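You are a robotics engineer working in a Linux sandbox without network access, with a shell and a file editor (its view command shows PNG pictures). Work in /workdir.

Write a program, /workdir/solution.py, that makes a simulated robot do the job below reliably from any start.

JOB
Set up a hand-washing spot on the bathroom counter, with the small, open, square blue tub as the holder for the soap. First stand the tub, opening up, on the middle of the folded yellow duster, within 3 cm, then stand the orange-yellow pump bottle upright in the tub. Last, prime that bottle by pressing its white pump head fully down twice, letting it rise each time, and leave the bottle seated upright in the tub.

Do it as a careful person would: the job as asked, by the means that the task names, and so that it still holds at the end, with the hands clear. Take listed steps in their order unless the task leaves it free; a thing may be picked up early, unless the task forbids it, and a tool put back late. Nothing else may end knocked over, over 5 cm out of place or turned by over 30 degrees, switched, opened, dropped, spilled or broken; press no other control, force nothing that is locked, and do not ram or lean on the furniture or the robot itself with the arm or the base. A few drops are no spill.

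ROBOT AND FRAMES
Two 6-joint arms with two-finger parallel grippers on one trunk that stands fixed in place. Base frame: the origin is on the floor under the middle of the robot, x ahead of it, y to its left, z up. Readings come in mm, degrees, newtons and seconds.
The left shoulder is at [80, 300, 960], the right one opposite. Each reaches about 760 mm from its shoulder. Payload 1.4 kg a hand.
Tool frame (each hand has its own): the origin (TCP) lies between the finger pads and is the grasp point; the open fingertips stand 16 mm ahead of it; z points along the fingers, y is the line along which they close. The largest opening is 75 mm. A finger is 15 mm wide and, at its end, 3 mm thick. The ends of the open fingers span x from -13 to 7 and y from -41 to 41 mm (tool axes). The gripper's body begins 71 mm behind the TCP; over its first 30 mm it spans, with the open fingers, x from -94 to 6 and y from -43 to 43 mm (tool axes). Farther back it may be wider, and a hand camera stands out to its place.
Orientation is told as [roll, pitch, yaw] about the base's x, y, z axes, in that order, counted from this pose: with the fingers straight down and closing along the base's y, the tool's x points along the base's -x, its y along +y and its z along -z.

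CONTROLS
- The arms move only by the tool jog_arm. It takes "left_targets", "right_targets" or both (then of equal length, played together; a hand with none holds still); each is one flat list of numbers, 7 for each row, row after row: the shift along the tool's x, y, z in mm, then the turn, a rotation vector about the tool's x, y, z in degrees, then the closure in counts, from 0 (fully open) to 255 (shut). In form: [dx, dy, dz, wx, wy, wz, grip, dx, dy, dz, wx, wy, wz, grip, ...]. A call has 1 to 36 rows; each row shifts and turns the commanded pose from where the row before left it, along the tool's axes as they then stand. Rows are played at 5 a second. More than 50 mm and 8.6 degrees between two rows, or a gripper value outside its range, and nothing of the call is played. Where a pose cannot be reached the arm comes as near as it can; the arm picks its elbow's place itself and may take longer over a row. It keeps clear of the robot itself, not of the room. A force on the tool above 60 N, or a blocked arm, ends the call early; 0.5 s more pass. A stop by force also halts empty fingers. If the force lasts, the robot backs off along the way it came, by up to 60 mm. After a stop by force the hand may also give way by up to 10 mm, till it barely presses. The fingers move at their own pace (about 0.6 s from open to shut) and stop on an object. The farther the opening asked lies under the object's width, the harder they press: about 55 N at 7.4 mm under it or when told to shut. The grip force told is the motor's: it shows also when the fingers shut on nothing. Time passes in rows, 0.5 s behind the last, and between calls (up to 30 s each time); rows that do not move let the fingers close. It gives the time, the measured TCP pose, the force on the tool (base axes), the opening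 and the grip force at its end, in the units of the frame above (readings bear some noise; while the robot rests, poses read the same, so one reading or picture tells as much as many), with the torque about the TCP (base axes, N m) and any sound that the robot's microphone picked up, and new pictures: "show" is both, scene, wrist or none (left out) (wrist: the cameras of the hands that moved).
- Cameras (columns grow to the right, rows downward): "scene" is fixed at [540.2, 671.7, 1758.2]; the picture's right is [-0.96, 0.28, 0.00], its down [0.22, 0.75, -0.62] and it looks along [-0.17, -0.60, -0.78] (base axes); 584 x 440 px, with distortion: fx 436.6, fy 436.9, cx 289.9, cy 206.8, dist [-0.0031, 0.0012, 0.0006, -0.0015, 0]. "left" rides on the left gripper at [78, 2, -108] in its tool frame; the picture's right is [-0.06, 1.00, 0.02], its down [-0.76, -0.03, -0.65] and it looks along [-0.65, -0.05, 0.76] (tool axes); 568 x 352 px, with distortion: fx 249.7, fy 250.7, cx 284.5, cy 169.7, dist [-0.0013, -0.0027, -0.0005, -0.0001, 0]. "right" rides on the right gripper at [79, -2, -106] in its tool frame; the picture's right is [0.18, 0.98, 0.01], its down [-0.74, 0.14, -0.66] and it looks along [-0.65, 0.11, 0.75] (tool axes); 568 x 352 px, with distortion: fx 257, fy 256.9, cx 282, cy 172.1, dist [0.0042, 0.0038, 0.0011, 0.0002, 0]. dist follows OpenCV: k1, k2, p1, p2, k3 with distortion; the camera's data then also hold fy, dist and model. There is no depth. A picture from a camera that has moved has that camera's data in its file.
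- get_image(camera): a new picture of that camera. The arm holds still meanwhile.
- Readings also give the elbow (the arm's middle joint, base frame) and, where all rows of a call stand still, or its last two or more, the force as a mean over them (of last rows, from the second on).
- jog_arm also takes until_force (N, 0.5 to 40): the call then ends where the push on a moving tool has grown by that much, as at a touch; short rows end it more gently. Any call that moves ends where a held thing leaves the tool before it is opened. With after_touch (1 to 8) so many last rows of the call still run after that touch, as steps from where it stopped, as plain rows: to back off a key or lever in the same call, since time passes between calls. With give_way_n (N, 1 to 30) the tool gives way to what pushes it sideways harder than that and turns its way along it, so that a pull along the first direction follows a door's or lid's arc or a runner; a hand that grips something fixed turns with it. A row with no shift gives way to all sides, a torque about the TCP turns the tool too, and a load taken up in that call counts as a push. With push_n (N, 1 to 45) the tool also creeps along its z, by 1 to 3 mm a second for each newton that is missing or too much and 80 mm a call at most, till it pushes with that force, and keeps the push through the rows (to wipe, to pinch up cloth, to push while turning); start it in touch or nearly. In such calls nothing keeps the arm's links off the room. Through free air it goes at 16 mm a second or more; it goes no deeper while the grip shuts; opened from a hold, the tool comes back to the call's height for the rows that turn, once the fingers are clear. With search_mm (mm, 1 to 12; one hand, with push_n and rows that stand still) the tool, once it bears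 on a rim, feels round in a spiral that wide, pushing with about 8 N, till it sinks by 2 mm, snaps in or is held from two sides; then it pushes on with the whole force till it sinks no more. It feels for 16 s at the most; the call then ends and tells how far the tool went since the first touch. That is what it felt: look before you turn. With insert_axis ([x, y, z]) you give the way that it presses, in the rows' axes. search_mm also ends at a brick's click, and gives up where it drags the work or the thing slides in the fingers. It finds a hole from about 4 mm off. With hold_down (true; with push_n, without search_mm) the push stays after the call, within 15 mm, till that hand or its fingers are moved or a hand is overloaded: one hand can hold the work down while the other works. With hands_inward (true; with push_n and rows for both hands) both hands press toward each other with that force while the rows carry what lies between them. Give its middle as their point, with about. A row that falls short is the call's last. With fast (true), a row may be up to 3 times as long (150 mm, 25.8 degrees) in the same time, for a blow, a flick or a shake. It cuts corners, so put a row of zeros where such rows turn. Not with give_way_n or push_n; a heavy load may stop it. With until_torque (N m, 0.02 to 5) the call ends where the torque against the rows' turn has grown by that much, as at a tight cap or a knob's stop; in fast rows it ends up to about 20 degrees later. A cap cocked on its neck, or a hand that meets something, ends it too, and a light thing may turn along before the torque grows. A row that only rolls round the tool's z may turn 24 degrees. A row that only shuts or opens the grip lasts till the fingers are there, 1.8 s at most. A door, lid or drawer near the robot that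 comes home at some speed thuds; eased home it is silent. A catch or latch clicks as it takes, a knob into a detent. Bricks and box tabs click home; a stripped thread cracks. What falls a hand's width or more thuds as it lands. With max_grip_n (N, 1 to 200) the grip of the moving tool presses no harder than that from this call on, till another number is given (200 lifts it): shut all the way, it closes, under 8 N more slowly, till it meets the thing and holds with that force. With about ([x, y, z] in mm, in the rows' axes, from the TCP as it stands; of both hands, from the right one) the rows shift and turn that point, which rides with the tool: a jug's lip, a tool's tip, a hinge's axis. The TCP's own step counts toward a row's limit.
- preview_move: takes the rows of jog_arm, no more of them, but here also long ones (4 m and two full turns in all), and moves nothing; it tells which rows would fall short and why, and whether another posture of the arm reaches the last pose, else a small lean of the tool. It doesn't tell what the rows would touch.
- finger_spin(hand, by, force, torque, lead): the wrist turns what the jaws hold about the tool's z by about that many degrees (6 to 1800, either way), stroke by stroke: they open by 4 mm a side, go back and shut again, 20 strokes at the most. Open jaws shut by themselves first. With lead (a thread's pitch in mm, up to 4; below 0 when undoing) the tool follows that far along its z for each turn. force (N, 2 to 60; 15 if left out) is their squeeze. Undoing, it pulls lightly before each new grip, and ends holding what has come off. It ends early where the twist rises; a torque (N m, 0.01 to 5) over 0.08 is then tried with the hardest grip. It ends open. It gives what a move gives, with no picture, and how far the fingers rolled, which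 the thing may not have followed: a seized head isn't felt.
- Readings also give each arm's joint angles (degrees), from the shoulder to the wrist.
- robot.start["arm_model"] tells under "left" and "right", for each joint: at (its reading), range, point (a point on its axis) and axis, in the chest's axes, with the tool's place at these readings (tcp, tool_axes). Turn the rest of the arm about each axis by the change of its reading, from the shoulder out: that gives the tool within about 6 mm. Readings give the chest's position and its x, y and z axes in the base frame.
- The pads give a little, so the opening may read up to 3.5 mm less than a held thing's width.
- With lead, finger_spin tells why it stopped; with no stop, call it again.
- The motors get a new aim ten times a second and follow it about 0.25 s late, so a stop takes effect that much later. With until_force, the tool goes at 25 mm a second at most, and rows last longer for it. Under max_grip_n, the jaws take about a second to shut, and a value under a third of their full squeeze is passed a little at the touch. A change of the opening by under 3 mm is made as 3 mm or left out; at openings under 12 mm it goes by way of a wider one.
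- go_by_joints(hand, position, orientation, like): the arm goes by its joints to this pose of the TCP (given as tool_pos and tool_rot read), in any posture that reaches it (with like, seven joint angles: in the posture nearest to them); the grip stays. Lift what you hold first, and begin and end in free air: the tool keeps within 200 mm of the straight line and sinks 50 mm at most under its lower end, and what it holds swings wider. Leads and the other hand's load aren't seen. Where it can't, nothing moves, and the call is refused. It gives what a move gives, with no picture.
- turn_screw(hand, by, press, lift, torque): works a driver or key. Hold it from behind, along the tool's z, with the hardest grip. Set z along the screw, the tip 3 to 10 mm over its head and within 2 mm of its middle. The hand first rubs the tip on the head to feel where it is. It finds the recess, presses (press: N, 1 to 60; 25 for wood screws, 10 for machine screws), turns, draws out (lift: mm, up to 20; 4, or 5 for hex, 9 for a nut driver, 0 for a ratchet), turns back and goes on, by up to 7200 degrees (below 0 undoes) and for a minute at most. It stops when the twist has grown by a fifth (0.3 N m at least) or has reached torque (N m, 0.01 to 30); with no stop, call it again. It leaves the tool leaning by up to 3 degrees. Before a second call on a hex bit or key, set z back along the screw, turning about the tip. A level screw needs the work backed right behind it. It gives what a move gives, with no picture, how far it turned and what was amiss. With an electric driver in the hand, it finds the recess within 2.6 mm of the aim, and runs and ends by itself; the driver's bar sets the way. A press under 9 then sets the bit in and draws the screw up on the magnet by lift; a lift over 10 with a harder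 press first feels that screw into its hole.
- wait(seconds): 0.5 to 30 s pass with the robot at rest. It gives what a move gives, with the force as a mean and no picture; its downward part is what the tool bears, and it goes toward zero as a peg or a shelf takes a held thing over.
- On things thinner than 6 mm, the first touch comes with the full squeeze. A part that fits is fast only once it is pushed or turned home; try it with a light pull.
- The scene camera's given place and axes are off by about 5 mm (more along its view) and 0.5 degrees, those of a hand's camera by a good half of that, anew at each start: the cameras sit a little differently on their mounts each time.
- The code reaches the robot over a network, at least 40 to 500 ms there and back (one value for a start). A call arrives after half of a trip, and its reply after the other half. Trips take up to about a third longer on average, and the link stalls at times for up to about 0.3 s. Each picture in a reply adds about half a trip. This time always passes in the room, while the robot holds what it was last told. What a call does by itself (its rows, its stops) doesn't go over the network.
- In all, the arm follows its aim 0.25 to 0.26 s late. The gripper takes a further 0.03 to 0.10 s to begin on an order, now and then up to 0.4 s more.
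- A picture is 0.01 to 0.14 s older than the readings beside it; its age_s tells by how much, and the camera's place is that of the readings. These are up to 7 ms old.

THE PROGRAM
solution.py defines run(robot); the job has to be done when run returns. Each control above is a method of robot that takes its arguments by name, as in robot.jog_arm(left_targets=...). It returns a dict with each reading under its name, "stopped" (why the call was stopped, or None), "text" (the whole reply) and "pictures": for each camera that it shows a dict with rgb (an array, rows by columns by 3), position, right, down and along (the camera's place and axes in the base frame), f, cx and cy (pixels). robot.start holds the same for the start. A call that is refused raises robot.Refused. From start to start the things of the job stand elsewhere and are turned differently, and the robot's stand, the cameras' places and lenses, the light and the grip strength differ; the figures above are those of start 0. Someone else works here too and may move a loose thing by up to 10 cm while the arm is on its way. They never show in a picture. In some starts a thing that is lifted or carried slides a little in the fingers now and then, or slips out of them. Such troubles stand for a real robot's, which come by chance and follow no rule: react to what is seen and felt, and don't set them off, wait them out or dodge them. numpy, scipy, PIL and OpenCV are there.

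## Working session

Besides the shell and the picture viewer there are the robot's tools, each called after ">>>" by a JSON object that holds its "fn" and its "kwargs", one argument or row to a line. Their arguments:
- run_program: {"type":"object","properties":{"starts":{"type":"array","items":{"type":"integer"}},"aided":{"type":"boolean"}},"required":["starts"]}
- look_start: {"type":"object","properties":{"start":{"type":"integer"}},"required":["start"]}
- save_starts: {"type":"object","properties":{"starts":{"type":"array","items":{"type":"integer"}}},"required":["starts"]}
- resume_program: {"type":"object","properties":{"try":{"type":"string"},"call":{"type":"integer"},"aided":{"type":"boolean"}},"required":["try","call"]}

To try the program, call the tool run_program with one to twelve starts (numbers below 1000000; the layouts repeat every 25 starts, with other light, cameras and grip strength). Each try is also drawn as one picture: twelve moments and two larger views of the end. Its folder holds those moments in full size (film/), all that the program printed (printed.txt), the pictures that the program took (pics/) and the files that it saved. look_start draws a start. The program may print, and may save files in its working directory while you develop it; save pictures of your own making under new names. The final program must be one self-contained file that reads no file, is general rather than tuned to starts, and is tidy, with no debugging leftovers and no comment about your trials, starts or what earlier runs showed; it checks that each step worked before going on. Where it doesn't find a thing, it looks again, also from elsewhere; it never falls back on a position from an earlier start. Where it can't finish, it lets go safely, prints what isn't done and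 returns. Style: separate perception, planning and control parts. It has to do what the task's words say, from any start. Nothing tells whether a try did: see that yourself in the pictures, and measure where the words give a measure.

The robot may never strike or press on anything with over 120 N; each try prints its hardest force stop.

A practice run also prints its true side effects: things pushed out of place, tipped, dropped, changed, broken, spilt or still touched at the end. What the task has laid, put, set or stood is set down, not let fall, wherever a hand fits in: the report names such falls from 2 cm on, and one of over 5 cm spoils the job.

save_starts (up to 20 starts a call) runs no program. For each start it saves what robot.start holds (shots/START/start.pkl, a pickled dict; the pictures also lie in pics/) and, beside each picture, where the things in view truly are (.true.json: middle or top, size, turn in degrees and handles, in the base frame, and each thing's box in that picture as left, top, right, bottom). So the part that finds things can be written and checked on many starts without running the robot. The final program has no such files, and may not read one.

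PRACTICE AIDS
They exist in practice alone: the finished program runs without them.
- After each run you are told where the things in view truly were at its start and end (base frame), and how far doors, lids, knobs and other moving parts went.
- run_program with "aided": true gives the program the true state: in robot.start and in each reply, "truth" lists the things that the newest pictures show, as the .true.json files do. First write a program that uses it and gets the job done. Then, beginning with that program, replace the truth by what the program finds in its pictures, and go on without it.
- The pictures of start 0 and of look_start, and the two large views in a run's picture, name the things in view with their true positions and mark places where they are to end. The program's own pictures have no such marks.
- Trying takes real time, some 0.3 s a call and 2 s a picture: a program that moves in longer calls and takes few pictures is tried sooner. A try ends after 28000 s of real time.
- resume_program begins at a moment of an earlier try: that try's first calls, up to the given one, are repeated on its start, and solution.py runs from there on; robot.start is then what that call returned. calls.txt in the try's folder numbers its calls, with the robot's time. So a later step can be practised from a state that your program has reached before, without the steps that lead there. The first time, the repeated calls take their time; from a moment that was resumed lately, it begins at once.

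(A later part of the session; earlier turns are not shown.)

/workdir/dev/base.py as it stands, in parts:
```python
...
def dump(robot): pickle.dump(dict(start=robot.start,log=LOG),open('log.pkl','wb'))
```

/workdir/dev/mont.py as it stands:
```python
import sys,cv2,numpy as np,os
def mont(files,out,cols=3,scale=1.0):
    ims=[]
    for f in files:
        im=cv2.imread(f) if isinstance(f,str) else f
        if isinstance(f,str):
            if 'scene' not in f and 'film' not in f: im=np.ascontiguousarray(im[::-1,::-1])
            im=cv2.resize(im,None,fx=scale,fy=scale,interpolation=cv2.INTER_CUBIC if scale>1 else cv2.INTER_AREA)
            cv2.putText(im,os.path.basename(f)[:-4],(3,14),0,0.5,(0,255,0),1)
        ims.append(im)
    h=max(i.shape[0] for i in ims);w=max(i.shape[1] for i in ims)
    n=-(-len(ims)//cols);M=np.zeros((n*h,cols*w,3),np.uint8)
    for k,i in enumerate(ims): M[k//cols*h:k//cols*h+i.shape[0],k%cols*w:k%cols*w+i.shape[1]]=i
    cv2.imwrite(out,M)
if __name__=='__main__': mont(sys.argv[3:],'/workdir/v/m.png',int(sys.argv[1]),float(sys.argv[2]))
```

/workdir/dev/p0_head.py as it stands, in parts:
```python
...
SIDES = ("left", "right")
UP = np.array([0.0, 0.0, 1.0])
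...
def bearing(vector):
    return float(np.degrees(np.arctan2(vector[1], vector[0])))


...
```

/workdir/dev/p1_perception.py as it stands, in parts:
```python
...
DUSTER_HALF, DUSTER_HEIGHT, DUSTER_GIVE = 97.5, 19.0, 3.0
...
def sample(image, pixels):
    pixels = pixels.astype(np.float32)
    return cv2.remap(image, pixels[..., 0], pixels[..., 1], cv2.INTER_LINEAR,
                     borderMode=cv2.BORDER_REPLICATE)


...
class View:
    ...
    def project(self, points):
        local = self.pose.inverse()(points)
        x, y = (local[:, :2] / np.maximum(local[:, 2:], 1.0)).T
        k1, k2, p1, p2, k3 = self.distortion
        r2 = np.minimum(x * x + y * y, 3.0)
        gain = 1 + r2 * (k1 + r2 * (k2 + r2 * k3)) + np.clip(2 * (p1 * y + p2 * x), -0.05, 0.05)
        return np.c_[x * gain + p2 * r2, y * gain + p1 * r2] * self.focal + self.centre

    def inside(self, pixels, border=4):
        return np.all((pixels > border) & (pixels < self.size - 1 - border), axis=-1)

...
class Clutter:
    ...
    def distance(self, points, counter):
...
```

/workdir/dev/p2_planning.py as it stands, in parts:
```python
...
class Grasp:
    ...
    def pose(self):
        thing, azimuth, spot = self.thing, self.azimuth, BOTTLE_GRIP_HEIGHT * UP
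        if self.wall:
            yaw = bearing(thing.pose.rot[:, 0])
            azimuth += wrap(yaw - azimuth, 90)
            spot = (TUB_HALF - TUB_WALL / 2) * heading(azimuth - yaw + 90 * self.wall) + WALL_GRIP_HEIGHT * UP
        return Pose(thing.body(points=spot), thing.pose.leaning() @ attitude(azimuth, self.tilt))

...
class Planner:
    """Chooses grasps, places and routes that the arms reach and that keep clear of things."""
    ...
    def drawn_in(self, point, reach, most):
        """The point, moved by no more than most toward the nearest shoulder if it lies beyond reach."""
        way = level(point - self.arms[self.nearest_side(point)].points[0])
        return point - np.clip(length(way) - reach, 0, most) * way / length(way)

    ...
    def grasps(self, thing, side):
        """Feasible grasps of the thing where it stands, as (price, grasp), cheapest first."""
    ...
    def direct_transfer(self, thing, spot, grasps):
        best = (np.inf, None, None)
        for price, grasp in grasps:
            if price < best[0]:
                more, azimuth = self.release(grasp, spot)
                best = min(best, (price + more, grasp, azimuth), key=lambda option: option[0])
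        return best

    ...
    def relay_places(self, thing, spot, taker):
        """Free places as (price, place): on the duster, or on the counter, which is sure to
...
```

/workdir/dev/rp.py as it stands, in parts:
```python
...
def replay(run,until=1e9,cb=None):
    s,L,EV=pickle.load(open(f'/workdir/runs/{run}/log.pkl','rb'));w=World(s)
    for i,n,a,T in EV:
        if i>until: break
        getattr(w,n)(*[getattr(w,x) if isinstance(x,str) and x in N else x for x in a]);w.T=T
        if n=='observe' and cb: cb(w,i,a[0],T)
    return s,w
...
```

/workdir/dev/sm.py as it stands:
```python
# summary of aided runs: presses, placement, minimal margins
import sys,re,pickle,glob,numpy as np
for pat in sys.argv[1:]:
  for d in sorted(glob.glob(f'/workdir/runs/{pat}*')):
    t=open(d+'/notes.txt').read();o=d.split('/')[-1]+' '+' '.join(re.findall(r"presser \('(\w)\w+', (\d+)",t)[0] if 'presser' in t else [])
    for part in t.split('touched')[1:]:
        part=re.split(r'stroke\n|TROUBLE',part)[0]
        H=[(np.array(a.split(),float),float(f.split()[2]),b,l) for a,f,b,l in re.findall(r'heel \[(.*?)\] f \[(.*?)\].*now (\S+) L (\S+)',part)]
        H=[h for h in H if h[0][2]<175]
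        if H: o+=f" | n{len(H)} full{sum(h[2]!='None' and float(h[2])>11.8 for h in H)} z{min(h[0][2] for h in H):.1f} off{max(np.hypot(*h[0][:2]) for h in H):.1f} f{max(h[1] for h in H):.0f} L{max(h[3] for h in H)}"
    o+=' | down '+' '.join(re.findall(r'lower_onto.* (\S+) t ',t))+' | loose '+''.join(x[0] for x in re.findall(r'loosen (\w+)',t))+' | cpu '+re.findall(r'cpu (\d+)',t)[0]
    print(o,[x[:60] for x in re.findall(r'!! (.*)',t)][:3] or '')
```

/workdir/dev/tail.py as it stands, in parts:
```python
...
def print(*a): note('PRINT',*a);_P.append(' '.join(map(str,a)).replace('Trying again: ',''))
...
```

```bash
cd /workdir/dev; cat p3_control.py; cat tail.py
```

```text
# ======================================================================================
# Control
# ======================================================================================

class Arm:
    """Moves one hand to true poses. The joints are soft, so the commanded pose (aim) is kept
    apart from the pose that is read."""

    MOST_ROWS = 36

    def __init__(self, robot, side, world, planner):
        self.robot, self.side, self.world, self.planner = robot, side, world, planner
        self.model = planner.arms[side]
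        self.reply = robot.start
        self.aim = tool_reading(robot.start, side)
        self.opening = WIDE_OPEN
        self.load = 0.0

    @property
    def pose(self):
        return self.world.tool(self.side)

    @property
    def told(self):
        return self.world.told[self.side]

    def reading(self, name):
        return np.array(self.reply[f"{self.side}_{name}"])

    def play(self, aims, **options):
        """Command these poses, one per row."""
        closure = round(255 * (1 - self.opening / WIDE_OPEN))
        for first in range(0, len(aims), self.MOST_ROWS):
            rows, last = [], self.aim
            for aim in aims[first:first + self.MOST_ROWS]:
                rows += [*Pose().step_to(last.inverse() @ aim).tolist(), closure]
                last = aim
            try:
                self.reply = self.robot.jog_arm(**{self.side + "_targets": rows}, **options)
            except self.robot.Refused as refusal:
                raise Trouble(f"a move was refused: {refusal}") from refusal
            self.aim = last
            self.world.follow(self.reply)
            if self.reply["stopped"] or "out of reach" in self.reply["text"]:
                self.aim = self.told
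            if self.reply["stopped"]:
                raise Trouble(self.reply["stopped"].split(";")[0])

    def pushing(self, told, force, point=(0, 0, 0)):
        """The aim at which the arm, standing at the pose told, exerts force at a tool point."""
        joints = self.model.inverse(told) if force.any() else None
        return told if joints is None else self.model.forward(self.model.wound_up(joints, force, point))[0]

    def aim_for(self, pose):
        return self.pushing(pose @ self.world.error[self.side].inverse(), self.load * UP)

    def move(self, vias, speed=130.0):
        """Go straight from via to via, easing in and out; speed is in mm/s."""
        corners = [self.aim] + [self.aim_for(pose) for pose in vias]
        fine = [pose for a, b in zip(corners, corners[1:]) for pose in between(a, b, speed / 20, 1.5)]
        aims, at = [], -1
        while at < len(fine) - 1:
            at += min(4, len(aims) + 1, (len(fine) - at) // 2)
            aims.append(fine[at])
        self.play(aims)

    def travel(self, goal, speed=130.0, anyway=False):
        opening = max(self.opening, self.world.opening[self.side])
        self.move(self.planner.route(self.side, goal, opening, anyway), speed)

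    def nudge(self, step, speed=40.0):
        self.play(between(self.aim, self.aim.stepped(step), speed / 5))

    def settle(self, goal, tolerance=2.0):
        """Work off the lag that friction and load leave; the height may be off by twice the tolerance."""
        for _ in range(5):
            miss = self.pose.step_to(goal)
            if length(miss[:3] * [1, 1, 0.5]) < tolerance and length(miss[3:]) < tolerance:
                return
            if length(self.aim.pos + miss[:3] - self.aim_for(goal).pos) > 40:
                raise Trouble(f"the {self.side} hand is held back")
            self.nudge(miss)

    def grip(self, opening, **options):
        self.opening = opening
        self.play([self.aim] * 2, **options)
        return float(self.reading("width"))

    def relax(self):
        """Aim at where the hand is, so that it neither bears nor pushes anything."""
        self.load = 0.0
        self.play(between(self.aim, self.told.shifted(-2 * UP), 8, 3))

    def lower_to(self, goal):
        """Sink straight to the goal's height in small steps."""
        for _ in range(8):
            miss = goal.pos - self.pose.pos
            if miss[2] > -1.5:
                return
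            self.nudge(np.r_[np.clip(level(miss), -2, 2) - 4 * UP, 0, 0, 0])

    def lower_onto(self, goal):
        """Sink toward goal in small steps until something bears the hand or its load;
        tells how far above the goal that is."""
        self.nudge(self.pose.step_to(goal.shifted(9 * UP)))
        stalls = 0
        for _ in range(12):
            before = self.pose.pos[2]
            drift = np.clip(level(goal.pos - self.pose.pos), -2, 2) * (stalls == 0)
            self.nudge(np.r_[drift - 4 * UP, 0, 0, 0])
            stalls = stalls + 1 if before - self.pose.pos[2] < 1.8 else 0
            if stalls >= (2 if self.pose.pos[2] < goal.pos[2] + 7 else 5):
                break
        return self.pose.pos[2] - goal.pos[2]


class Job:
    """The steps of the job. Each round looks at the counter and does the first step not yet done."""

    ROUNDS = 14

    def __init__(self, robot):
        self.robot = robot
        self.world = World(robot.start)
        self.planner = Planner(robot.start, self.world)
        self.arms = {side: Arm(robot, side, self.world, self.planner) for side in SIDES}
        self.grasp = self.origin = None
        self.strokes = 0

    # ---- looking

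    def look(self, *sides):
        """Update the world from the scene camera and these hands' cameras."""
        pictures = {}
        for camera in ("scene", *sides):
            pictures.update(self.robot.get_image(camera=camera)["pictures"])
        self.world.observe(pictures)

    def park(self, side):
        arm, goal = self.arms[side], self.planner.park_pose(side)
        if length(arm.pose.pos - goal.pos) > 30:
            arm.opening = WIDE_OPEN
            arm.travel(goal, 170, anyway=True)

    def survey(self):
        """Draw both hands clear and find all the things, from other places too if need be."""
        for side in SIDES:
            self.park(side)
        self.look(*SIDES)
        missing = [thing for thing in self.world.things if not thing.seen_by]
        if len(missing) < len(self.world.things):
            self.world.map_clutter()
        for thing in missing:
            self.world.loosen(thing.name, (40, 40))
        for side in SIDES:
            for pose in self.planner.search_poses(side):
                if missing:
                    self.arms[side].travel(pose, 170, anyway=True)
                    self.look(side)
                    missing = [thing for thing in missing if not thing.seen_by]
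            self.park(side)
        if missing:
            raise Trouble(f"the {missing[0].name} is not to be seen")

    def tub_spot(self):
        """The duster's middle, or a little short of it where the arm would be too stretched to pump."""
        return self.planner.drawn_in(self.world.duster.pose(DUSTER_HEIGHT * UP), 485, 16)

    def bottle_spot(self):
        """A little short of the tub's middle, since a soft hand sets things down forward."""
        if not self.tub_in_place():
            raise Trouble("the tub is no longer on the middle of the duster")
        return self.planner.drawn_in(self.world.tub.pose(TUB_FLOOR * UP), 0, 5)

    def tub_in_place(self, tolerance=28):
        tub, middle = self.world.tub.pose, self.world.duster.pose(DUSTER_HEIGHT * UP)
        return tub.lean() < 10 and length(level(tub.pos - middle)) < tolerance

    def bottle_in_tub(self, lean=10):
        bottle, floor = self.world.bottle.pose, self.world.tub.pose(TUB_FLOOR * UP)
        return bottle.lean() < lean and length(bottle.pos - floor) < 38

    # ---- carrying

    def check_hold(self, grasp):
        low, high = (0.8, 9) if grasp.wall else (40, 68)
        if not low < self.world.opening[grasp.side] < high:
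            raise Trouble(f"the {grasp.thing.name} is not in the hand")

    def pick(self, grasp):
        thing, arm = grasp.thing, self.arms[grasp.side]
        self.grasp = grasp
        for stage, leeway in enumerate((25, 12, 8)):
            self.origin = thing.pose.pos
            goal = grasp.approach(grasp.pose())[stage]
            if stage == 0:
                arm.opening = WIDE_OPEN
                arm.travel(goal, 170)
            else:
                if arm.opening != grasp.opening:
                    arm.grip(grasp.opening)
                arm.move([goal], 80)
                arm.settle(goal, 3)
            self.look(arm.side)
            seen = arm.side in thing.seen_by if stage else thing.seen_by
            if not seen or length(level(thing.pose.pos - self.origin)) > leeway:
                raise Trouble(f"the {thing.name} is not where it was")
        arm.settle(grasp.pose())
        arm.grip(0)
        self.check_hold(grasp)
        lift = 75 if self.bottle_in_tub(60) else 35
        self.world.hold(thing, arm.side)
        arm.load = WEIGHTS[thing.name]
        arm.move([arm.pose, arm.pose.shifted(lift * UP)], 80)
        self.look(arm.side)
        self.check_hold(grasp)
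        if not grasp.wall and length(level(thing.in_hand.inverse().pos)) > 15:
            raise Trouble(f"the {thing.name} sits badly in the hand")

    def put(self, grasp, spot, azimuth, headroom):
        """Stand the held thing on the place that spot() tells."""
        thing, arm = grasp.thing, self.arms[grasp.side]

        def goal():
            return self.planner.release_pose(thing.in_hand, spot(), azimuth)

        for _ in range(5):
            if length(level(thing.pose.pos - spot())) > 25:
                arm.travel(goal().shifted((headroom + 8) * UP))
            else:
                arm.settle(goal().shifted(headroom * UP))
            self.look(*SIDES)
            self.check_hold(grasp)
            if length(level(thing.pose.pos - spot())) < 4 and thing.pose.lean() < 3:
                break
        if length(level(thing.pose.pos - spot())) > 10:
            raise Trouble(f"the {thing.name} does not come over its place")
        if arm.lower_onto(goal()) > 16:
            raise Trouble(f"the {thing.name} is caught above its place")
        self.leave(grasp, spot()[2] - self.world.counter)

    def leave(self, grasp, height):
        """Let go of a thing that stands this high above the counter, and draw the hand back."""
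        arm = self.arms[grasp.side]
        arm.relax()
        self.world.rest(grasp.thing, max(0, height - DUSTER_GIVE), 3)
        if self.bottle_in_tub() and self.tub_in_place():
            self.world.rest(self.world.tub, DUSTER_HEIGHT - 2 * DUSTER_GIVE, 1)
        arm.grip(grasp.opening)
        arm.move(grasp.approach(arm.pose)[1::-1], 80)
        self.grasp = None
        self.look(arm.side)

    def put_at(self, grasp, place, azimuth):
        height = place[2] - self.world.counter
        self.put(grasp, lambda: level(place) + (self.world.counter + height) * UP, azimuth, 20)

    def bring(self, thing, spot, headroom):
        """Carry the thing to the spot, or to where the other hand can take it on."""
        grasp, relay, azimuth = self.planner.transfer(thing, spot())
        self.strokes = 0
        self.pick(grasp)
        if relay is None:
            self.put(grasp, spot, azimuth, headroom)
        else:
            self.put_at(grasp, relay, azimuth)

    def empty_tub(self):
        """Stand the bottle on the counter, so that the tub can be moved."""
        bottle = self.world.bottle
        options = [option for side in SIDES for option in self.planner.grasps(bottle, side)]
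        if not options:
            raise Trouble("no hand reaches the bottle in the tub")
        _, grasp = min(options, key=lambda option: option[0])
        place, azimuth = self.planner.refuge(grasp, bottle.pose.pos)
        self.pick(grasp)
        self.put_at(grasp, place, azimuth)

    def recover(self):
        """After a failed carry, set down what is still held, open the hand and draw it back."""
        grasp = self.grasp
        if grasp is None:
            return
        thing, arm = grasp.thing, self.arms[grasp.side]
        if thing.holder:
            arm.grip(0)
            try:
                self.check_hold(grasp)
            except Trouble:
                arm.load = 0.0
                self.world.rest(thing, 0, 40)
        if thing.holder:
            arm.move([arm.pose.shifted(15 * UP)], 60)
            self.look(*SIDES)
            self.put_at(grasp, *self.planner.refuge(grasp, self.origin))
            return
        if arm.opening == 0:
            arm.grip(grasp.opening)
        self.grasp = None
        if self.planner.clearance(arm.side, [arm.pose], arm.opening).min() < 25:
            arm.move(grasp.approach(arm.pose)[1::-1], 80)

    # ---- priming

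    def heel_on_bottle(self, side):
        """How far the heel of the hand is beside and above the risen pump head, by the hand's camera."""
        world = self.world
        for _ in range(3):
            world.strain(side)
            world.observe(self.robot.get_image(camera=side)["pictures"], world.bottle)
            if world.bottle.seen_by:
                break
        x, y, z = world.bottle.nominal(np.zeros(9), world.tool(side)(HEEL[side]))
        return np.hypot(x, y), z - PUMP_TOP

    def touch_pump(self, side, tilt):
        """Rest the heel of the hand on the middle of the pump head."""
        arm, bottle = self.arms[side], self.world.bottle
        for attempt in range(12):
            beside, above = self.heel_on_bottle(side)
            goal = self.planner.press_pose(side, tilt)
            if beside > 25 or (attempt and not bottle.seen_by):
                raise Trouble("the bottle is not under the hand")
            if bottle.seen_by and above < 4 and beside < 3 + attempt / 3:
                return
            if bottle.seen_by and above < 22 and beside < 2 + attempt / 4:
                arm.lower_to(goal)
            else:
                arm.settle(goal.shifted(13 * UP) if beside < 5 else self.planner.press_approach(side, tilt)[-1])
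        raise Trouble("the hand does not come onto the pump head")

    def stroke(self, side, tilt):
        """Press the pump ever harder until it is seen to give no further, then let it rise."""
        world, arm, heel = self.world, self.arms[side], HEEL[side]
        self.touch_pump(side, tilt)
        touch, unbent, depths = arm.told, world.error[side], [0, 0]
        full = False
        try:
            for force in PRESS_FORCES:
                sunk = touch.shifted((arm.told(heel) - touch(heel)) * UP)
                arm.play(between(arm.aim, arm.model.pressing(sunk, force, heel), 8, 3))
                beside, above = self.heel_on_bottle(side)
                if beside > 11:
                    break
                if world.bottle.seen_by:
                    depths.append(-above)
                at_rest = depths[-1] > PUMP_STROKE - 4 and depths[-1] - depths[-3] < 1.5
                full = at_rest or max(depths) > PUMP_STROKE - 1
                if at_rest:
                    break
        finally:
            self.strokes += full
            world.error[side] = unbent
            arm.play(between(arm.aim, touch, 12, 3))
            arm.settle(self.planner.press_pose(side, tilt).shifted(15 * UP))
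        if not full:
            raise Trouble("the pump did not go fully down")
        if self.heel_on_bottle(side)[1] < 4:
            raise Trouble("the hand did not come off the pump")

    def prime(self):
        side, tilt = self.planner.presser()
        arm, bottle = self.arms[side], self.world.bottle
        stood = bottle.pose.pos
        arm.opening = WIDE_OPEN
        arm.travel(self.planner.press_approach(side, tilt)[0])
        self.look(*SIDES)
        if not bottle.seen_by or length(bottle.pose.pos - stood) > 15:
            raise Trouble("the bottle is not where it was")
        self.heel_on_bottle(side)
        try:
            arm.move(self.planner.press_approach(side, tilt), 80)
            while self.strokes < 2:
                self.stroke(side, tilt)
        finally:
            arm.move(self.planner.press_approach(side, tilt)[::-1], 80)

    # ---- the whole job

    def steps_left(self):
        """The steps that are not done, as far as the newest pictures tell."""
        found = all(thing.found and not thing.holder for thing in self.world.things)
        bottle = found and self.bottle_in_tub()
        done = {"stand the tub on the duster": found and self.tub_in_place(27 if bottle else 23),
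                "stand the bottle in the tub": bottle,
                "press the pump twice": self.strokes >= 2}
        return list(itertools.dropwhile(done.get, done))

    def place_tub(self):
        if self.bottle_in_tub(60):
            self.empty_tub()
        else:
            self.bring(self.world.tub, self.tub_spot, 20)

    def place_bottle(self):
        self.bring(self.world.bottle, self.bottle_spot, TUB_HEIGHT + 11)

    def let_go(self):
        """Lower what is still held onto whatever is below it, and open the hand."""
        for thing in self.world.things:
            if thing.holder:
                arm = self.arms[thing.holder]
                arm.lower_onto(arm.pose.shifted((self.world.counter + DUSTER_HEIGHT - thing.pose.pos[2]) * UP))
                self.leave(self.grasp, thing.pose.pos[2] - self.world.counter)

    def give_up(self):
        for action in (self.recover, self.let_go, self.survey):
            with contextlib.suppress(Trouble):
                action()
        print("Not done:", "; ".join(self.steps_left()) or "a last check of the result")

    def do(self):
        self.world.observe({"scene": self.robot.start["pictures"]["scene"]})
        for side, arm in self.arms.items():
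            with contextlib.suppress(Trouble):
                arm.move([arm.pose.shifted(100 * UP), self.planner.park_pose(side)])
        steps = (self.place_tub, self.place_bottle, self.prime)
        for _ in range(self.ROUNDS):
            try:
                self.recover()
                self.survey()
                if not self.steps_left():
                    print("Done.")
                    return
                steps[-len(self.steps_left())]()
            except Trouble as trouble:
                print(f"Trying again: {trouble}")
        self.give_up()


def run(robot):
    Job(robot).do()


# ---- development hooks
import pickle, time, traceback
np.set_printoptions(precision=1, suppress=True, linewidth=250)
_N={'tub':'detergent cup','bottle':'hand wash pump bottle','duster':'folded duster'}
_LOG=[];_T={};_OUT=[]
def note(*a): _OUT.append(f'[{len(_LOG)}] '+' '.join(str(x) for x in a))
class _Rec:
    def __init__(s,r): s.r=r;s.start=r.start;s.Refused=r.Refused
    def __getattr__(s,n):
        def f(**k):
            r=getattr(s.r,n)(**k);_LOG.append((n,k,r));_T.update({x['name']:x for x in r.get('truth') or []})
            for key in r:
                if 'sound' in key or 'hear' in key or 'reach' in key: note('!!',key,r[key])
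            if r.get('stopped'): note('!! stopped',r['stopped'])
            return r
        return f
def _hook(cls,name,after=None,before=None):
    if not hasattr(cls,name): return
    o=getattr(cls,name)
    def f(s,*a,**k):
        if before: before(s,*a,**k)
        try: r=o(s,*a,**k)
        except Trouble as e:
            if not hasattr(e,'n'): e.n=1;note('TROUBLE in',name,e)
            raise
        if after: after(s,r,*a,**k)
        return r
    setattr(cls,name,f)
def _obs(w,r,p,wanted=None):
    if wanted: return
    o=f'  see z{w.counter:.0f}'
    for t in w.things:
        c=t.pose(t.points[:,2].max()/2*UP if t.name!='bottle' else 68*UP);o+=f" | {t.name[0]} {''.join(sorted(c[0] for c in t.seen_by)):3} {c.round().astype(int)} l{t.pose.lean():.1f}"
        if _N[t.name] in _T: x=_T[_N[t.name]];o+=f" e{(c-x['centre']).round().astype(int)} L{x.get('tilt','')}"
    note(o)
def _arm(n): return lambda a,r,*x,**k: note(' ',n,a.side[0],a.pose.pos,'lag',a.world.told[a.side].pos-a.aim.pos,'f',a.reading('wrist_force'),'w',a.reading('width'),'' if r is None else np.round(r,1),'t',a.reply['time_s'])
_EV=[];_D=[0]
def _ev(name):
    o=getattr(World,name)
    def f(s,*a,**k):
        if _D[0]==0 and name!='__init__': _EV.append((len(_LOG),name,[x.name if isinstance(x,Thing) else x for x in a],dict(_T)))
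        _D[0]+=1
        try: return o(s,*a,**k)
        finally: _D[0]-=1
    setattr(World,name,f)
for _n in('__init__','observe','follow','hold','rest','loosen','strain','map_clutter','lose'):
    if hasattr(World,_n): _ev(_n)
_hook(World,'observe',_obs)
_hook(Planner,'presser',lambda p,r:note('presser',r))
_hook(World,'loosen',lambda w,r,n,sp:note('  loosen',n) if _LOG and sp[0] in(60,10,10.5) else 0)
for _n in('move','settle','grip','lower_onto'): _hook(Arm,_n,_arm(_n))
_hook(Planner,'route',lambda p,r,*a,**k:note('  route',[x.pos.round().tolist() for x in r]) if len(r)>1 else 0)
_hook(Planner,'transfer',lambda p,r,*a:note('transfer',r[0].thing.name,r[0].side,round(r[0].azimuth),r[0].tilt,r[0].wall,r[1],round(r[2])))
for _n in('pick','put','park','prime','stroke','recover','search'): _hook(Job,_n,before=(lambda n:lambda *a,**k:note(n))(_n))
_hook(Job,'heel_on_bottle',lambda j,r,side:note('  heel',j.world.bottle.nominal(np.zeros(9),j.world.tool(side)(HEEL[side])),'f',j.arms[side].reading('wrist_force'),'told',j.arms[side].told(HEEL[side]),'' if j.world.bottle.seen_by else 'UNSEEN','now',_T.get('hand wash pump bottle pump',{}).get('now'),'L',_T.get('hand wash pump bottle',{}).get('tilt'),_T.get('hand wash pump bottle pump',{}).get('handles')))
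_hook(Job,'touch_pump',lambda j,r,*a:note('  touched'))
_P=[];_print=print
def print(*a): note('PRINT',*a);_P.append(' '.join(map(str,a)).replace('Trying again: ',''))
_run=run
def run(robot):
    t=time.process_time()
    try: _run(_Rec(robot))
    except Exception: note(traceback.format_exc());print('CRASH',traceback.format_exc()[-300:])
    finally:
        _print(' / '.join(f'{k[:300]} x{len(list(g))}' for k,g in itertools.groupby(_P)))
        note('cpu',time.process_time()-t)
        open('notes.txt','w').write('\n'.join(_OUT)+'\n');pickle.dump((robot.start,_LOG,_EV),open('log.pkl','wb'))
```

```bash
cd /workdir/dev; python sm.py 018; cat rp.py dbg.py; ls /workdir/runs/018_start59
```

```text
018_start38 l 30 | n4 full3 z157.7 off1.0 f20 L2 | n4 full3 z157.5 off2.8 f20 L1 | down 2.3 -0.5 | loose  | cpu 5 
018_start53 l 30 | n7 full3 z160.6 off1.2 f33 L2 | n7 full3 z160.7 off2.8 f34 L1 | down 0.6 -6.3 -2.0 | loose tt | cpu 7 
018_start54 l 33 | n7 full2 z158.2 off1.1 f32 L1 | n7 full2 z158.1 off3.7 f30 L1 | down -1.9 -2.4 | loose  | cpu 5 
018_start55 l 30 | n9 full2 z158.5 off2.3 f41 L1 | n9 full2 z158.5 off3.7 f42 L0 | down 3.6 -3.0 | loose  | cpu 5 
018_start56 l 30 | n4 full3 z158.0 off1.3 f21 L3 | n4 full3 z157.6 off4.8 f20 L1 | down -0.8 -3.9 | loose  | cpu 4 
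018_start57 l 33 | n7 full3 z157.6 off4.7 f31 L2 | n7 full3 z158.0 off4.1 f28 L1 | down 0.3 1.6 | loose t | cpu 5 
018_start58 l 30 | n10 full3 z157.3 off1.8 f40 L1 | n10 full3 z157.7 off2.5 f39 L1 | down 2.2 -0.3 | loose  | cpu 5 
018_start59  | down 4.2 | loose t | cpu 35 
018_start60 l 36 | n10 full2 z158.2 off3.2 f38 L3 | n10 full2 z157.7 off1.3 f37 L1 | down -1.0 -1.3 1.1 | loose  | cpu 10 ['stopped stopped in row 8 (left hand): the held thing left th']
018_start61 l 39 | n10 full2 z160.0 off3.1 f34 L1 | n10 full2 z159.7 off3.3 f37 L1 | down 2.0 1.1 -4.0 | loose  | cpu 7 
018_start62 l 30 | n10 full3 z157.9 off2.4 f41 L2 | n9 full2 z158.0 off3.4 f41 L1 | down 2.1 -3.2 -3.7 | loose t | cpu 7 
018_start63 l 30 | n4 full2 z158.0 off0.8 f20 L2 | n4 full2 z157.8 off3.3 f17 L1 | down 0.7 5.8 | loose  | cpu 4 
import pickle,sys,time
exec(''.join(open('/workdir/dev/'+f).read() for f in('p0_head.py','p1_perception.py','p2_planning.py')))
from mont import mont
np.set_printoptions(precision=1,suppress=True,linewidth=220)
N={'tub':'detergent cup','bottle':'hand wash pump bottle','duster':'folded duster'}
def centre(t): return t.pose(t.points[:,2].max()/2*UP if t.name!='bottle' else 68*UP)
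def replay(run,until=1e9,cb=None):
    s,L,EV=pickle.load(open(f'/workdir/runs/{run}/log.pkl','rb'));w=World(s)
    for i,n,a,T in EV:
        if i>until: break
        getattr(w,n)(*[getattr(w,x) if isinstance(x,str) and x in N else x for x in a]);w.T=T
        if n=='observe' and cb: cb(w,i,a[0],T)
    return s,w
def line(w,T):
    o=f'z{w.counter:.0f}'
    for t in w.things:
        o+=f" | {t.name[0]} {''.join(sorted(c[0] for c in t.seen_by)):3} l{t.pose.lean():.0f} "+(f"e{(centre(t)-T[N[t.name]]['centre']).round().astype(int)}" if N[t.name] in T else str(centre(t).round()))
    return o
def draw(w,cam,tag='',col=None):
    v=w.views[cam];im=np.ascontiguousarray(v.rgb[...,::-1]).astype('uint8')
    if col: im=np.uint8(255*np.dstack([v.colour['tub'],v.colour['duster'],v.colour['bottle']]));im[v.robot>0.4]=90
    for t,c in zip(w.things,((0,160,0),(0,0,255),(255,0,255))):
        for p in t.outline(v,np.zeros(9))[1]: cv2.circle(im,tuple(np.int32(p.round())),1 if cam in t.seen_by else 0,c,-1)
    if cam!='scene': im=np.ascontiguousarray(im[::-1,::-1])
    cv2.putText(im,f'{tag} {cam}',(3,14),0,0.5,(0,255,0),1);return im
if __name__=='__main__':
    ims=[]
    for spec in sys.argv[1:]:
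        run,cs=spec.split(':');want={}
        for c in cs.split(','):
            k=int(''.join(x for x in c if x.isdigit()));want[k]=''.join(x for x in c if not x.isdigit())
        def cb(w,i,p,T):
            if i in want:
                print(run,i,line(w,T))
                for cam in p:
                    if cam[0] in want[i]: ims.append(draw(w,cam,f'{run} {i}'))
                    if cam[0].upper() in want[i]: ims.append(draw(w,cam,f'{run} {i}',1))
        replay(run,max(want),cb)
    if ims: mont(ims,'/workdir/v/m.png',min(3,len(ims)))
# python dbg.py run call cam thing : print the fits
import rp,sys
from rp import *
run,call,cam,thing=sys.argv[1],int(sys.argv[2]),sys.argv[3],sys.argv[4]
s,L,EV=pickle.load(open(f'/workdir/runs/{run}/log.pkl','rb'))
s,w=replay(run,call-1)
oi=Sighting.__init__;ims=[]
def init(self,view,th,hidden,prior,step,reaches):
    oi(self,view,th,hidden,prior,step,reaches)
    if th.name==thing and view is w.views.get(cam):
        print(reaches,'from',step[:6],'to',self.step,'m',self.matches,'sh',round(self.share,2),'lk',round(th.likeness(view,self.step),2))
        im=np.ascontiguousarray(view.rgb[...,::-1]).astype('uint8');im[hidden>0.4]//=2
        for p in th.outline(view,self.step)[1]: cv2.circle(im,tuple(np.int32(p.round())),0,(255,0,255),-1)
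        for p in getattr(self,'edges',[]): cv2.circle(im,tuple(np.int32(p.round())),0,(0,255,0),-1)
        ims.append(im[::-1,::-1] if cam!='scene' else im)
Sighting.__init__=init
for i,n,a,T in EV:
    if i==call: getattr(w,n)(*[getattr(w,x) if isinstance(x,str) and x in N else x for x in a])
if ims: mont([cv2.resize(np.ascontiguousarray(i),None,fx=1.5,fy=1.5) for i in ims[:2]],'/workdir/v/m.png',2)
calls.txt
film
film.png
log.pkl
notes.txt
pics
printed.txt
solution.py
```

```bash
cd /workdir/dev; python rp.py 018_start59:12sr,80sl,84slL 2>&1 | tail
```

```text
018_start59 12 z888 | d lrs l0 e[-1  2  0] | t lrs l0 e[ 1 -2  0] | b rs  l0 e[ 1 -1  1]
018_start59 80 z892 | d ls  l0 e[-4 -1  4] | t ls  l0 e[0 3 0] | b s   l0 e[-2 -2  4]
018_start59 84 z891 | d ls  l0 e[-5 -1  3] | t s   l0 e[-1  3 -1] | b ls  l0 e[-2 -1  4]
```

View /workdir/v/m.png

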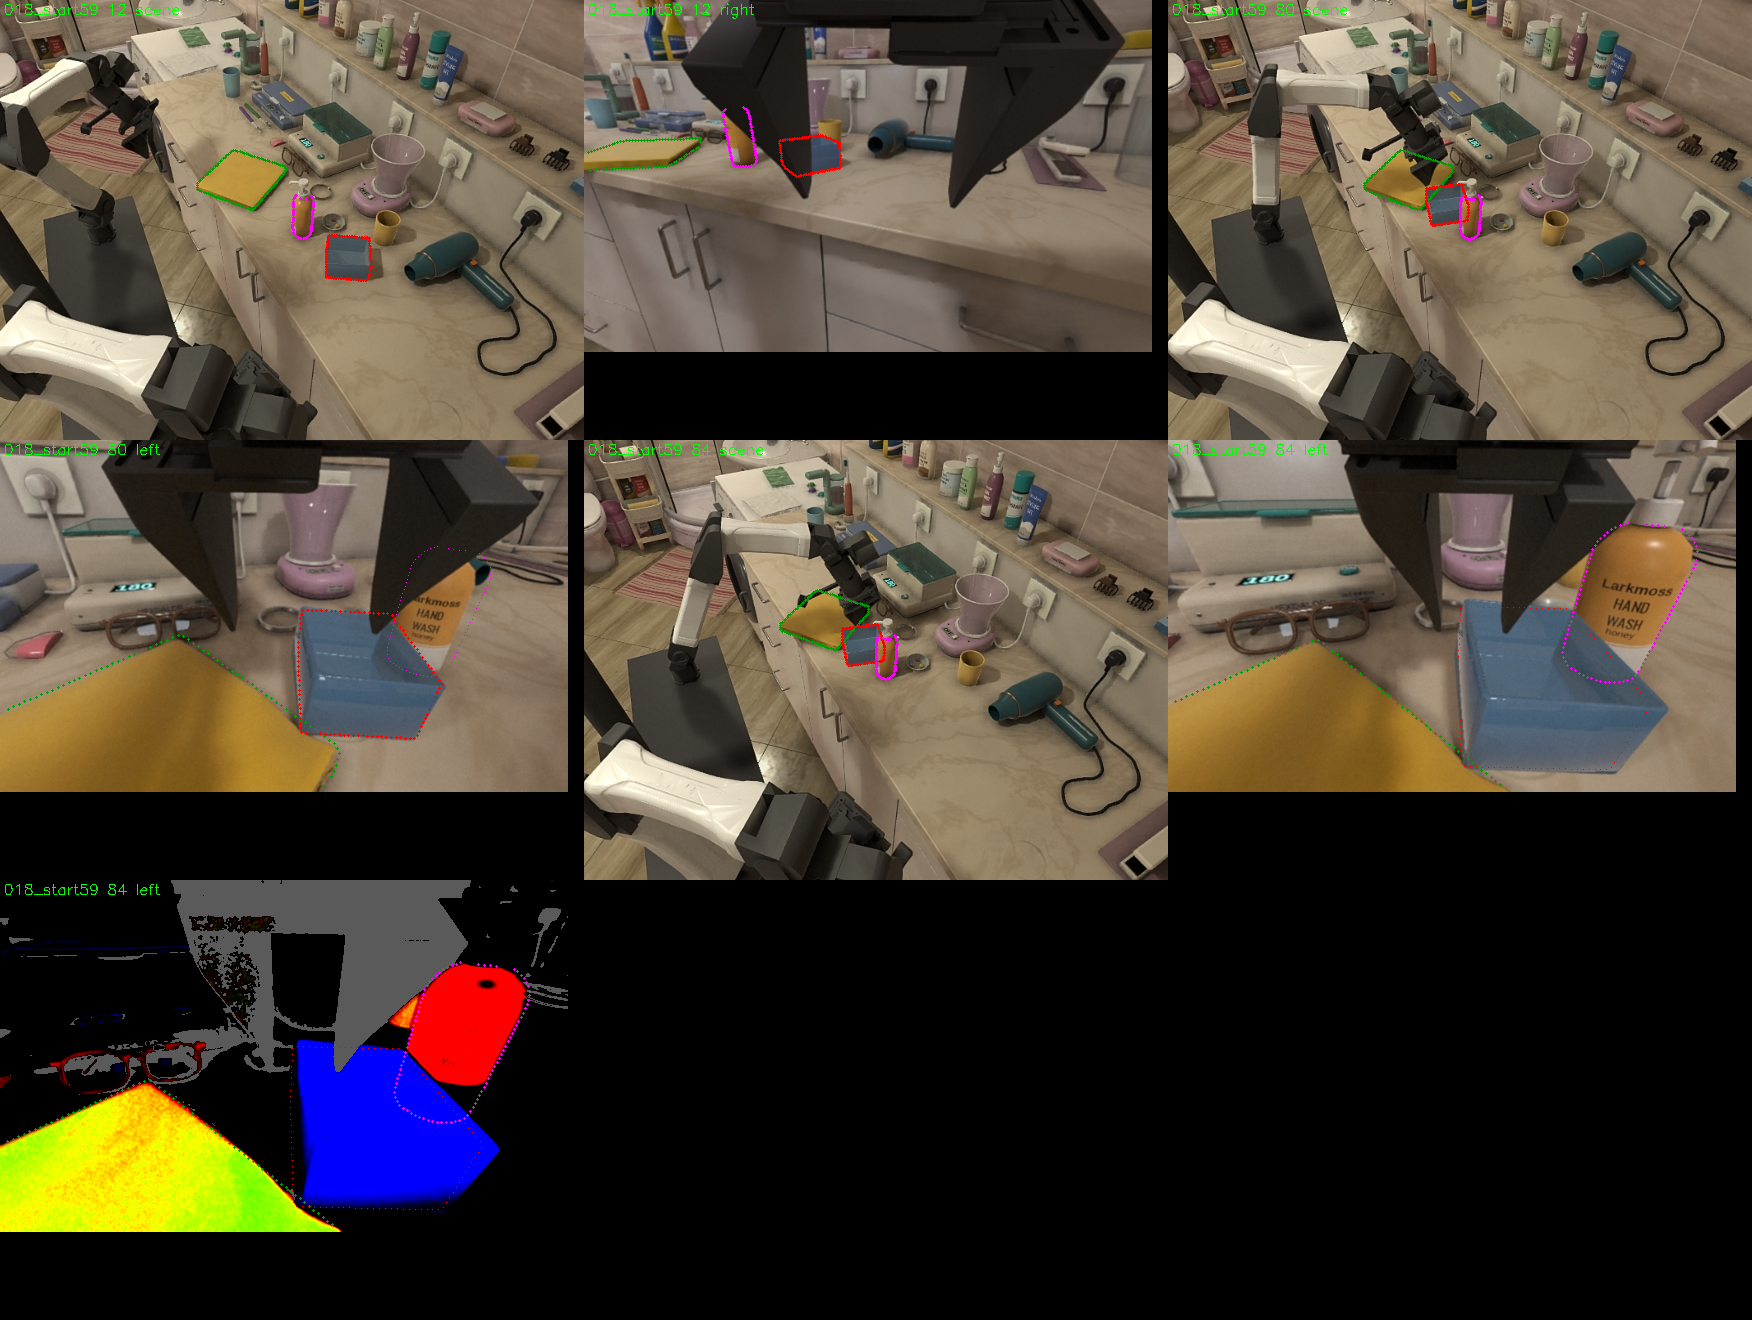

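```bash
cd /workdir/dev; cat > t27.py <<'E'
import pickle,cv2,numpy as np
from mont import mont
s,L,EV=pickle.load(open('/workdir/runs/018_start59/log.pkl','rb'))
ims=[]
im=s['pictures']['scene']['rgb'][150:290,220:400,::-1];ims.append(cv2.resize(np.uint8(im),None,fx=4,fy=4,interpolation=cv2.INTER_CUBIC))
for i in (57,58,59,62,63):
    p=L[i-1][2].get('pictures') or {}
    for k in p:
        if k=='right': ims.append(cv2.resize(np.uint8(p[k]['rgb'][::-1,::-1,::-1]),None,fx=1.3,fy=1.3))
mont(ims,'/workdir/v/m.png',2)
E
python t27.py
```

```text
(no output)
```

View /workdir/v/m.png

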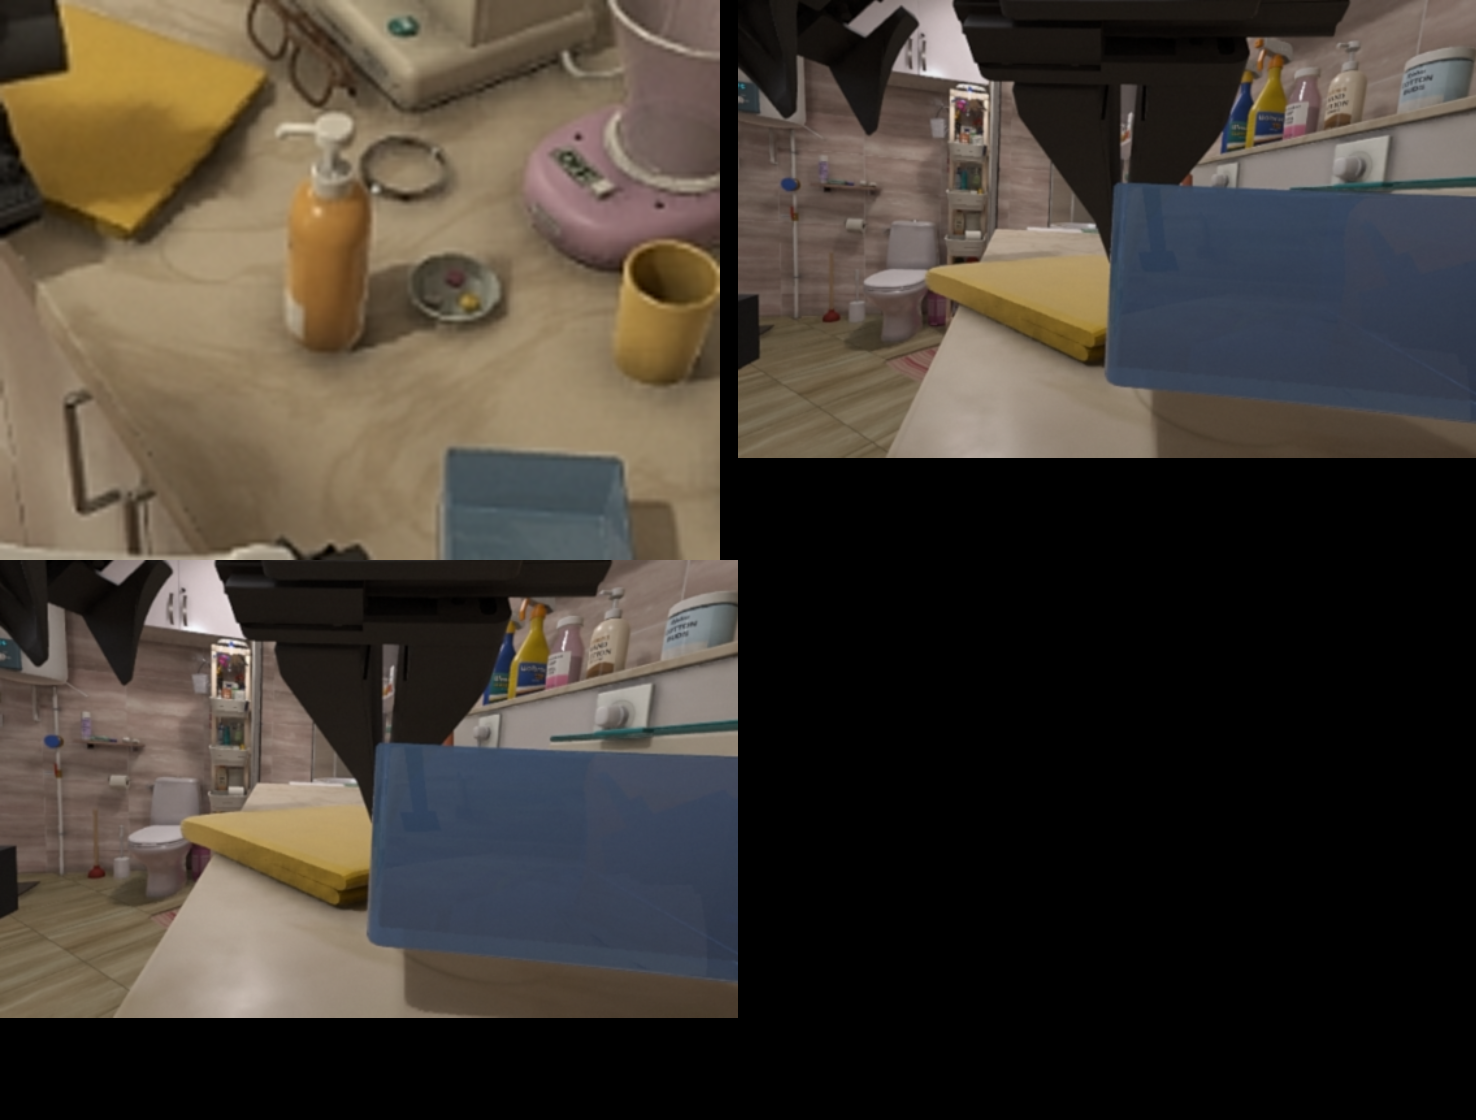

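```bash
cd /workdir/dev; cat > t28.py <<'E'
from rp import *
import sys
s,w=replay(sys.argv[1],int(sys.argv[2]))
P=Planner(s,w)
spot=P.drawn_in(w.duster.pose(DUSTER_HEIGHT*UP),485,16)
print('yaw',bearing(w.tub.pose.rot[:,0]),w.tub.pose.pos,spot)
for side in SIDES:
    g=P.grasps(w.tub,side);print(side,[(round(p),round(x.azimuth),x.tilt,x.wall) for p,x in g])
gr=P.grasps(w.tub,'right')
for price,pl in P.relay_places(w.tub,spot,'left'):
    print(round(price),pl,P.direct_transfer(w.tub,pl,gr)[::2])
# top view
def top(w,P,f):
    xs=np.arange(330,820,2.);ys=np.arange(560,-560,-2.)
    Y,X=np.meshgrid(ys,xs[::-1]);pts=np.stack([X,Y,0*X+w.counter],-1).reshape(-1,3)
    ims=[]
    for cam,v in w.views.items():
        px=v.project(pts).reshape(*X.shape,2);im=sample(v.rgb,px)[...,::-1]*v.inside(px)[...,None]
        ims.append(np.uint8(im))
    d=P.distance(pts+5*UP).reshape(X.shape)
    im=ims[0].copy();im[d<0]=(0,0,255);ims.append(im)
    mont(ims,f,2)
top(w,P,'/workdir/v/m.png')
E
python t28.py 018_start59 12
```

```text
yaw 59.09596041219726 [583.2 -82.5 887.7] [470.6 326.  906.8]
left []
right [(28, 59, 35, 1), (32, 59, 43, 1), (36, 59, 50, -1), (36, 59, 50, 1), (38, -31, 43, -1), (41, -31, 50, -1)]
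55 [407.6 335.1 906.8] (inf, None)
55 [443.7 362.  906.8] (inf, None)
55 [479.7 389.  906.8] (inf, None)
55 [434.5 299.  906.8] (inf, None)
55 [470.6 326.  906.8] (inf, None)
55 [506.6 352.9 906.8] (inf, None)
55 [461.5 263.  906.8] (inf, None)
55 [497.5 289.9 906.8] (inf, None)
55 [533.6 316.9 906.8] (inf, None)
56 [562.9 -63.3 887.7] (35.963405631518015, 25.19130297861512)
57 [577.9 -63.3 887.7] (35.963405631518015, 24.548770398514353)
77 [572.6 -44.  887.7] (35.963405631518015, 26.52411677504771)
89 [557.6 -44.  887.7] (35.963405631518015, 27.21013573453146)
96 [578.8 187.4 887.7] (inf, None)
100 [587.2 -24.7 887.7] (35.963405631518015, 27.554408128991785)
110 [567.2 -24.7 887.7] (35.963405631518015, 28.47307254736332)
111 [534.1 168.1 887.7] (inf, None)
115 [601.9  -5.4 887.7] (35.963405631518015, 28.51140161299447)
118 [584.1 168.1 887.7] (inf, None)
121 [554.1 168.1 887.7] (inf, None)
124 [548.8 187.4 887.7] (inf, None)
132 [621.3  33.1 887.7] (38.963405631518015, 20.675023517737678)
136 [573.5 206.7 887.7] (inf, None)
```

View /workdir/v/m.png

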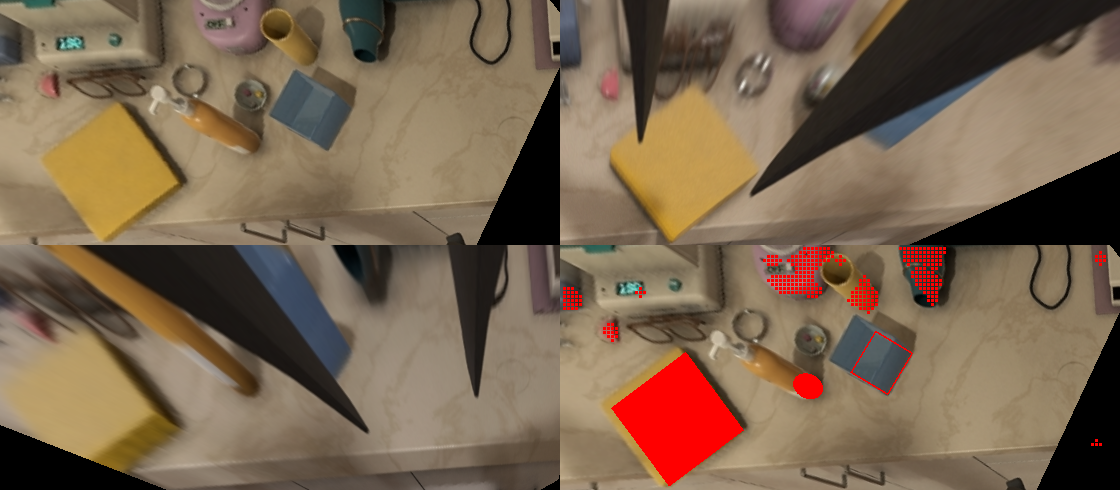

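```bash
cd /workdir/dev; ls /workdir/runs | tr '\n' ' '; cat > t29.py <<'E'
from rp import *
import glob,os
W={}
for d in sorted(glob.glob('/workdir/runs/01[5-9]_start*')):
    r=os.path.basename(d);k=int(r.split('start')[1])
    try:
        s,w=replay(r,5)
    except Exception as e: print(r,e);continue
    if len(w.views)==3 and all(t.found for t in w.things): W[k]=(s,w)
print(sorted(W))
for k,(s,w) in W.items(): s.pop('truth',None)
pickle.dump({k:(s,w.__dict__) for k,(s,w) in W.items()},open('worlds.pkl','wb'))
E
OMP_NUM_THREADS=1 python t29.py; ls -la worlds.pkl
```

```text
002_start0 003_start0 003_start1 003_start14 003_start4 003_start7 003_start9 004_start0 005_start0 005_start4 006_start4 007_start4 008_start4 009_start4 010_start1 010_start2 010_start3 010_start5 011_start0 011_start1 011_start2 011_start5 011_start6 011_start7 012_start0 012_start4 012_start7 012_start8 013_start10 013_start11 013_start12 013_start13 013_start14 013_start26 013_start27 013_start9 014_start11 015_start11 016_start10 016_start28 016_start29 016_start30 016_start31 016_start35 016_start36 016_start61 017_start32 017_start33 017_start34 017_start37 017_start38 017_start39 017_start50 017_start51 017_start52 017_start61 018_start38 018_start53 018_start54 018_start55 018_start56 018_start57 018_start58 018_start59 018_start60 018_start61 018_start62 018_start63 015_start11 [Errno 2] No such file or directory: '/workdir/runs/015_start11/log.pkl'
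018_start62 <rp.Bottle object at 0x7fd3acc0f390>
[10, 28, 29, 30, 31, 32, 33, 34, 35, 36, 37, 38, 39, 50, 51, 52, 53, 54, 55, 56, 57, 58, 59, 60, 61, 63]
-rw-r--r-- 1 agent agent 809520507 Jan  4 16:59 worlds.pkl
```

```bash
cd /workdir/dev; rm worlds.pkl; cat > t29.py <<'E'
from rp import *
RUNS=['017_start50','017_start51','017_start52']+[f'018_start{k}' for k in(53,54,55,56,57,58,59,60,61)]+['017_start37','018_start63','017_start39']
def grid(w,res=2.):
    xs=np.arange(330,760,res);ys=np.arange(520,-480,-res)
    Y,X=np.meshgrid(ys,xs[::-1]);return np.stack([X,Y,0*X+w.counter],-1)
def rect(v,img,G):
    px=v.project(G.reshape(-1,3)).reshape(*G.shape[:2],2);o=sample(img,px);m=v.inside(px)
    return o*(m[...,None] if o.ndim==3 else m)
if __name__=='__main__':
    ims=[]
    for r in RUNS:
        s,w=replay(r,5);v=w.views['scene']
        im=np.uint8(rect(v,v.rgb,grid(w)))[...,::-1].copy();cv2.putText(im,r,(3,14),0,0.5,(0,255,0),1);ims.append(im)
    mont(ims,'/workdir/v/m.png',3)
E
OMP_NUM_THREADS=1 python t29.py
```

```text
(no output)
```

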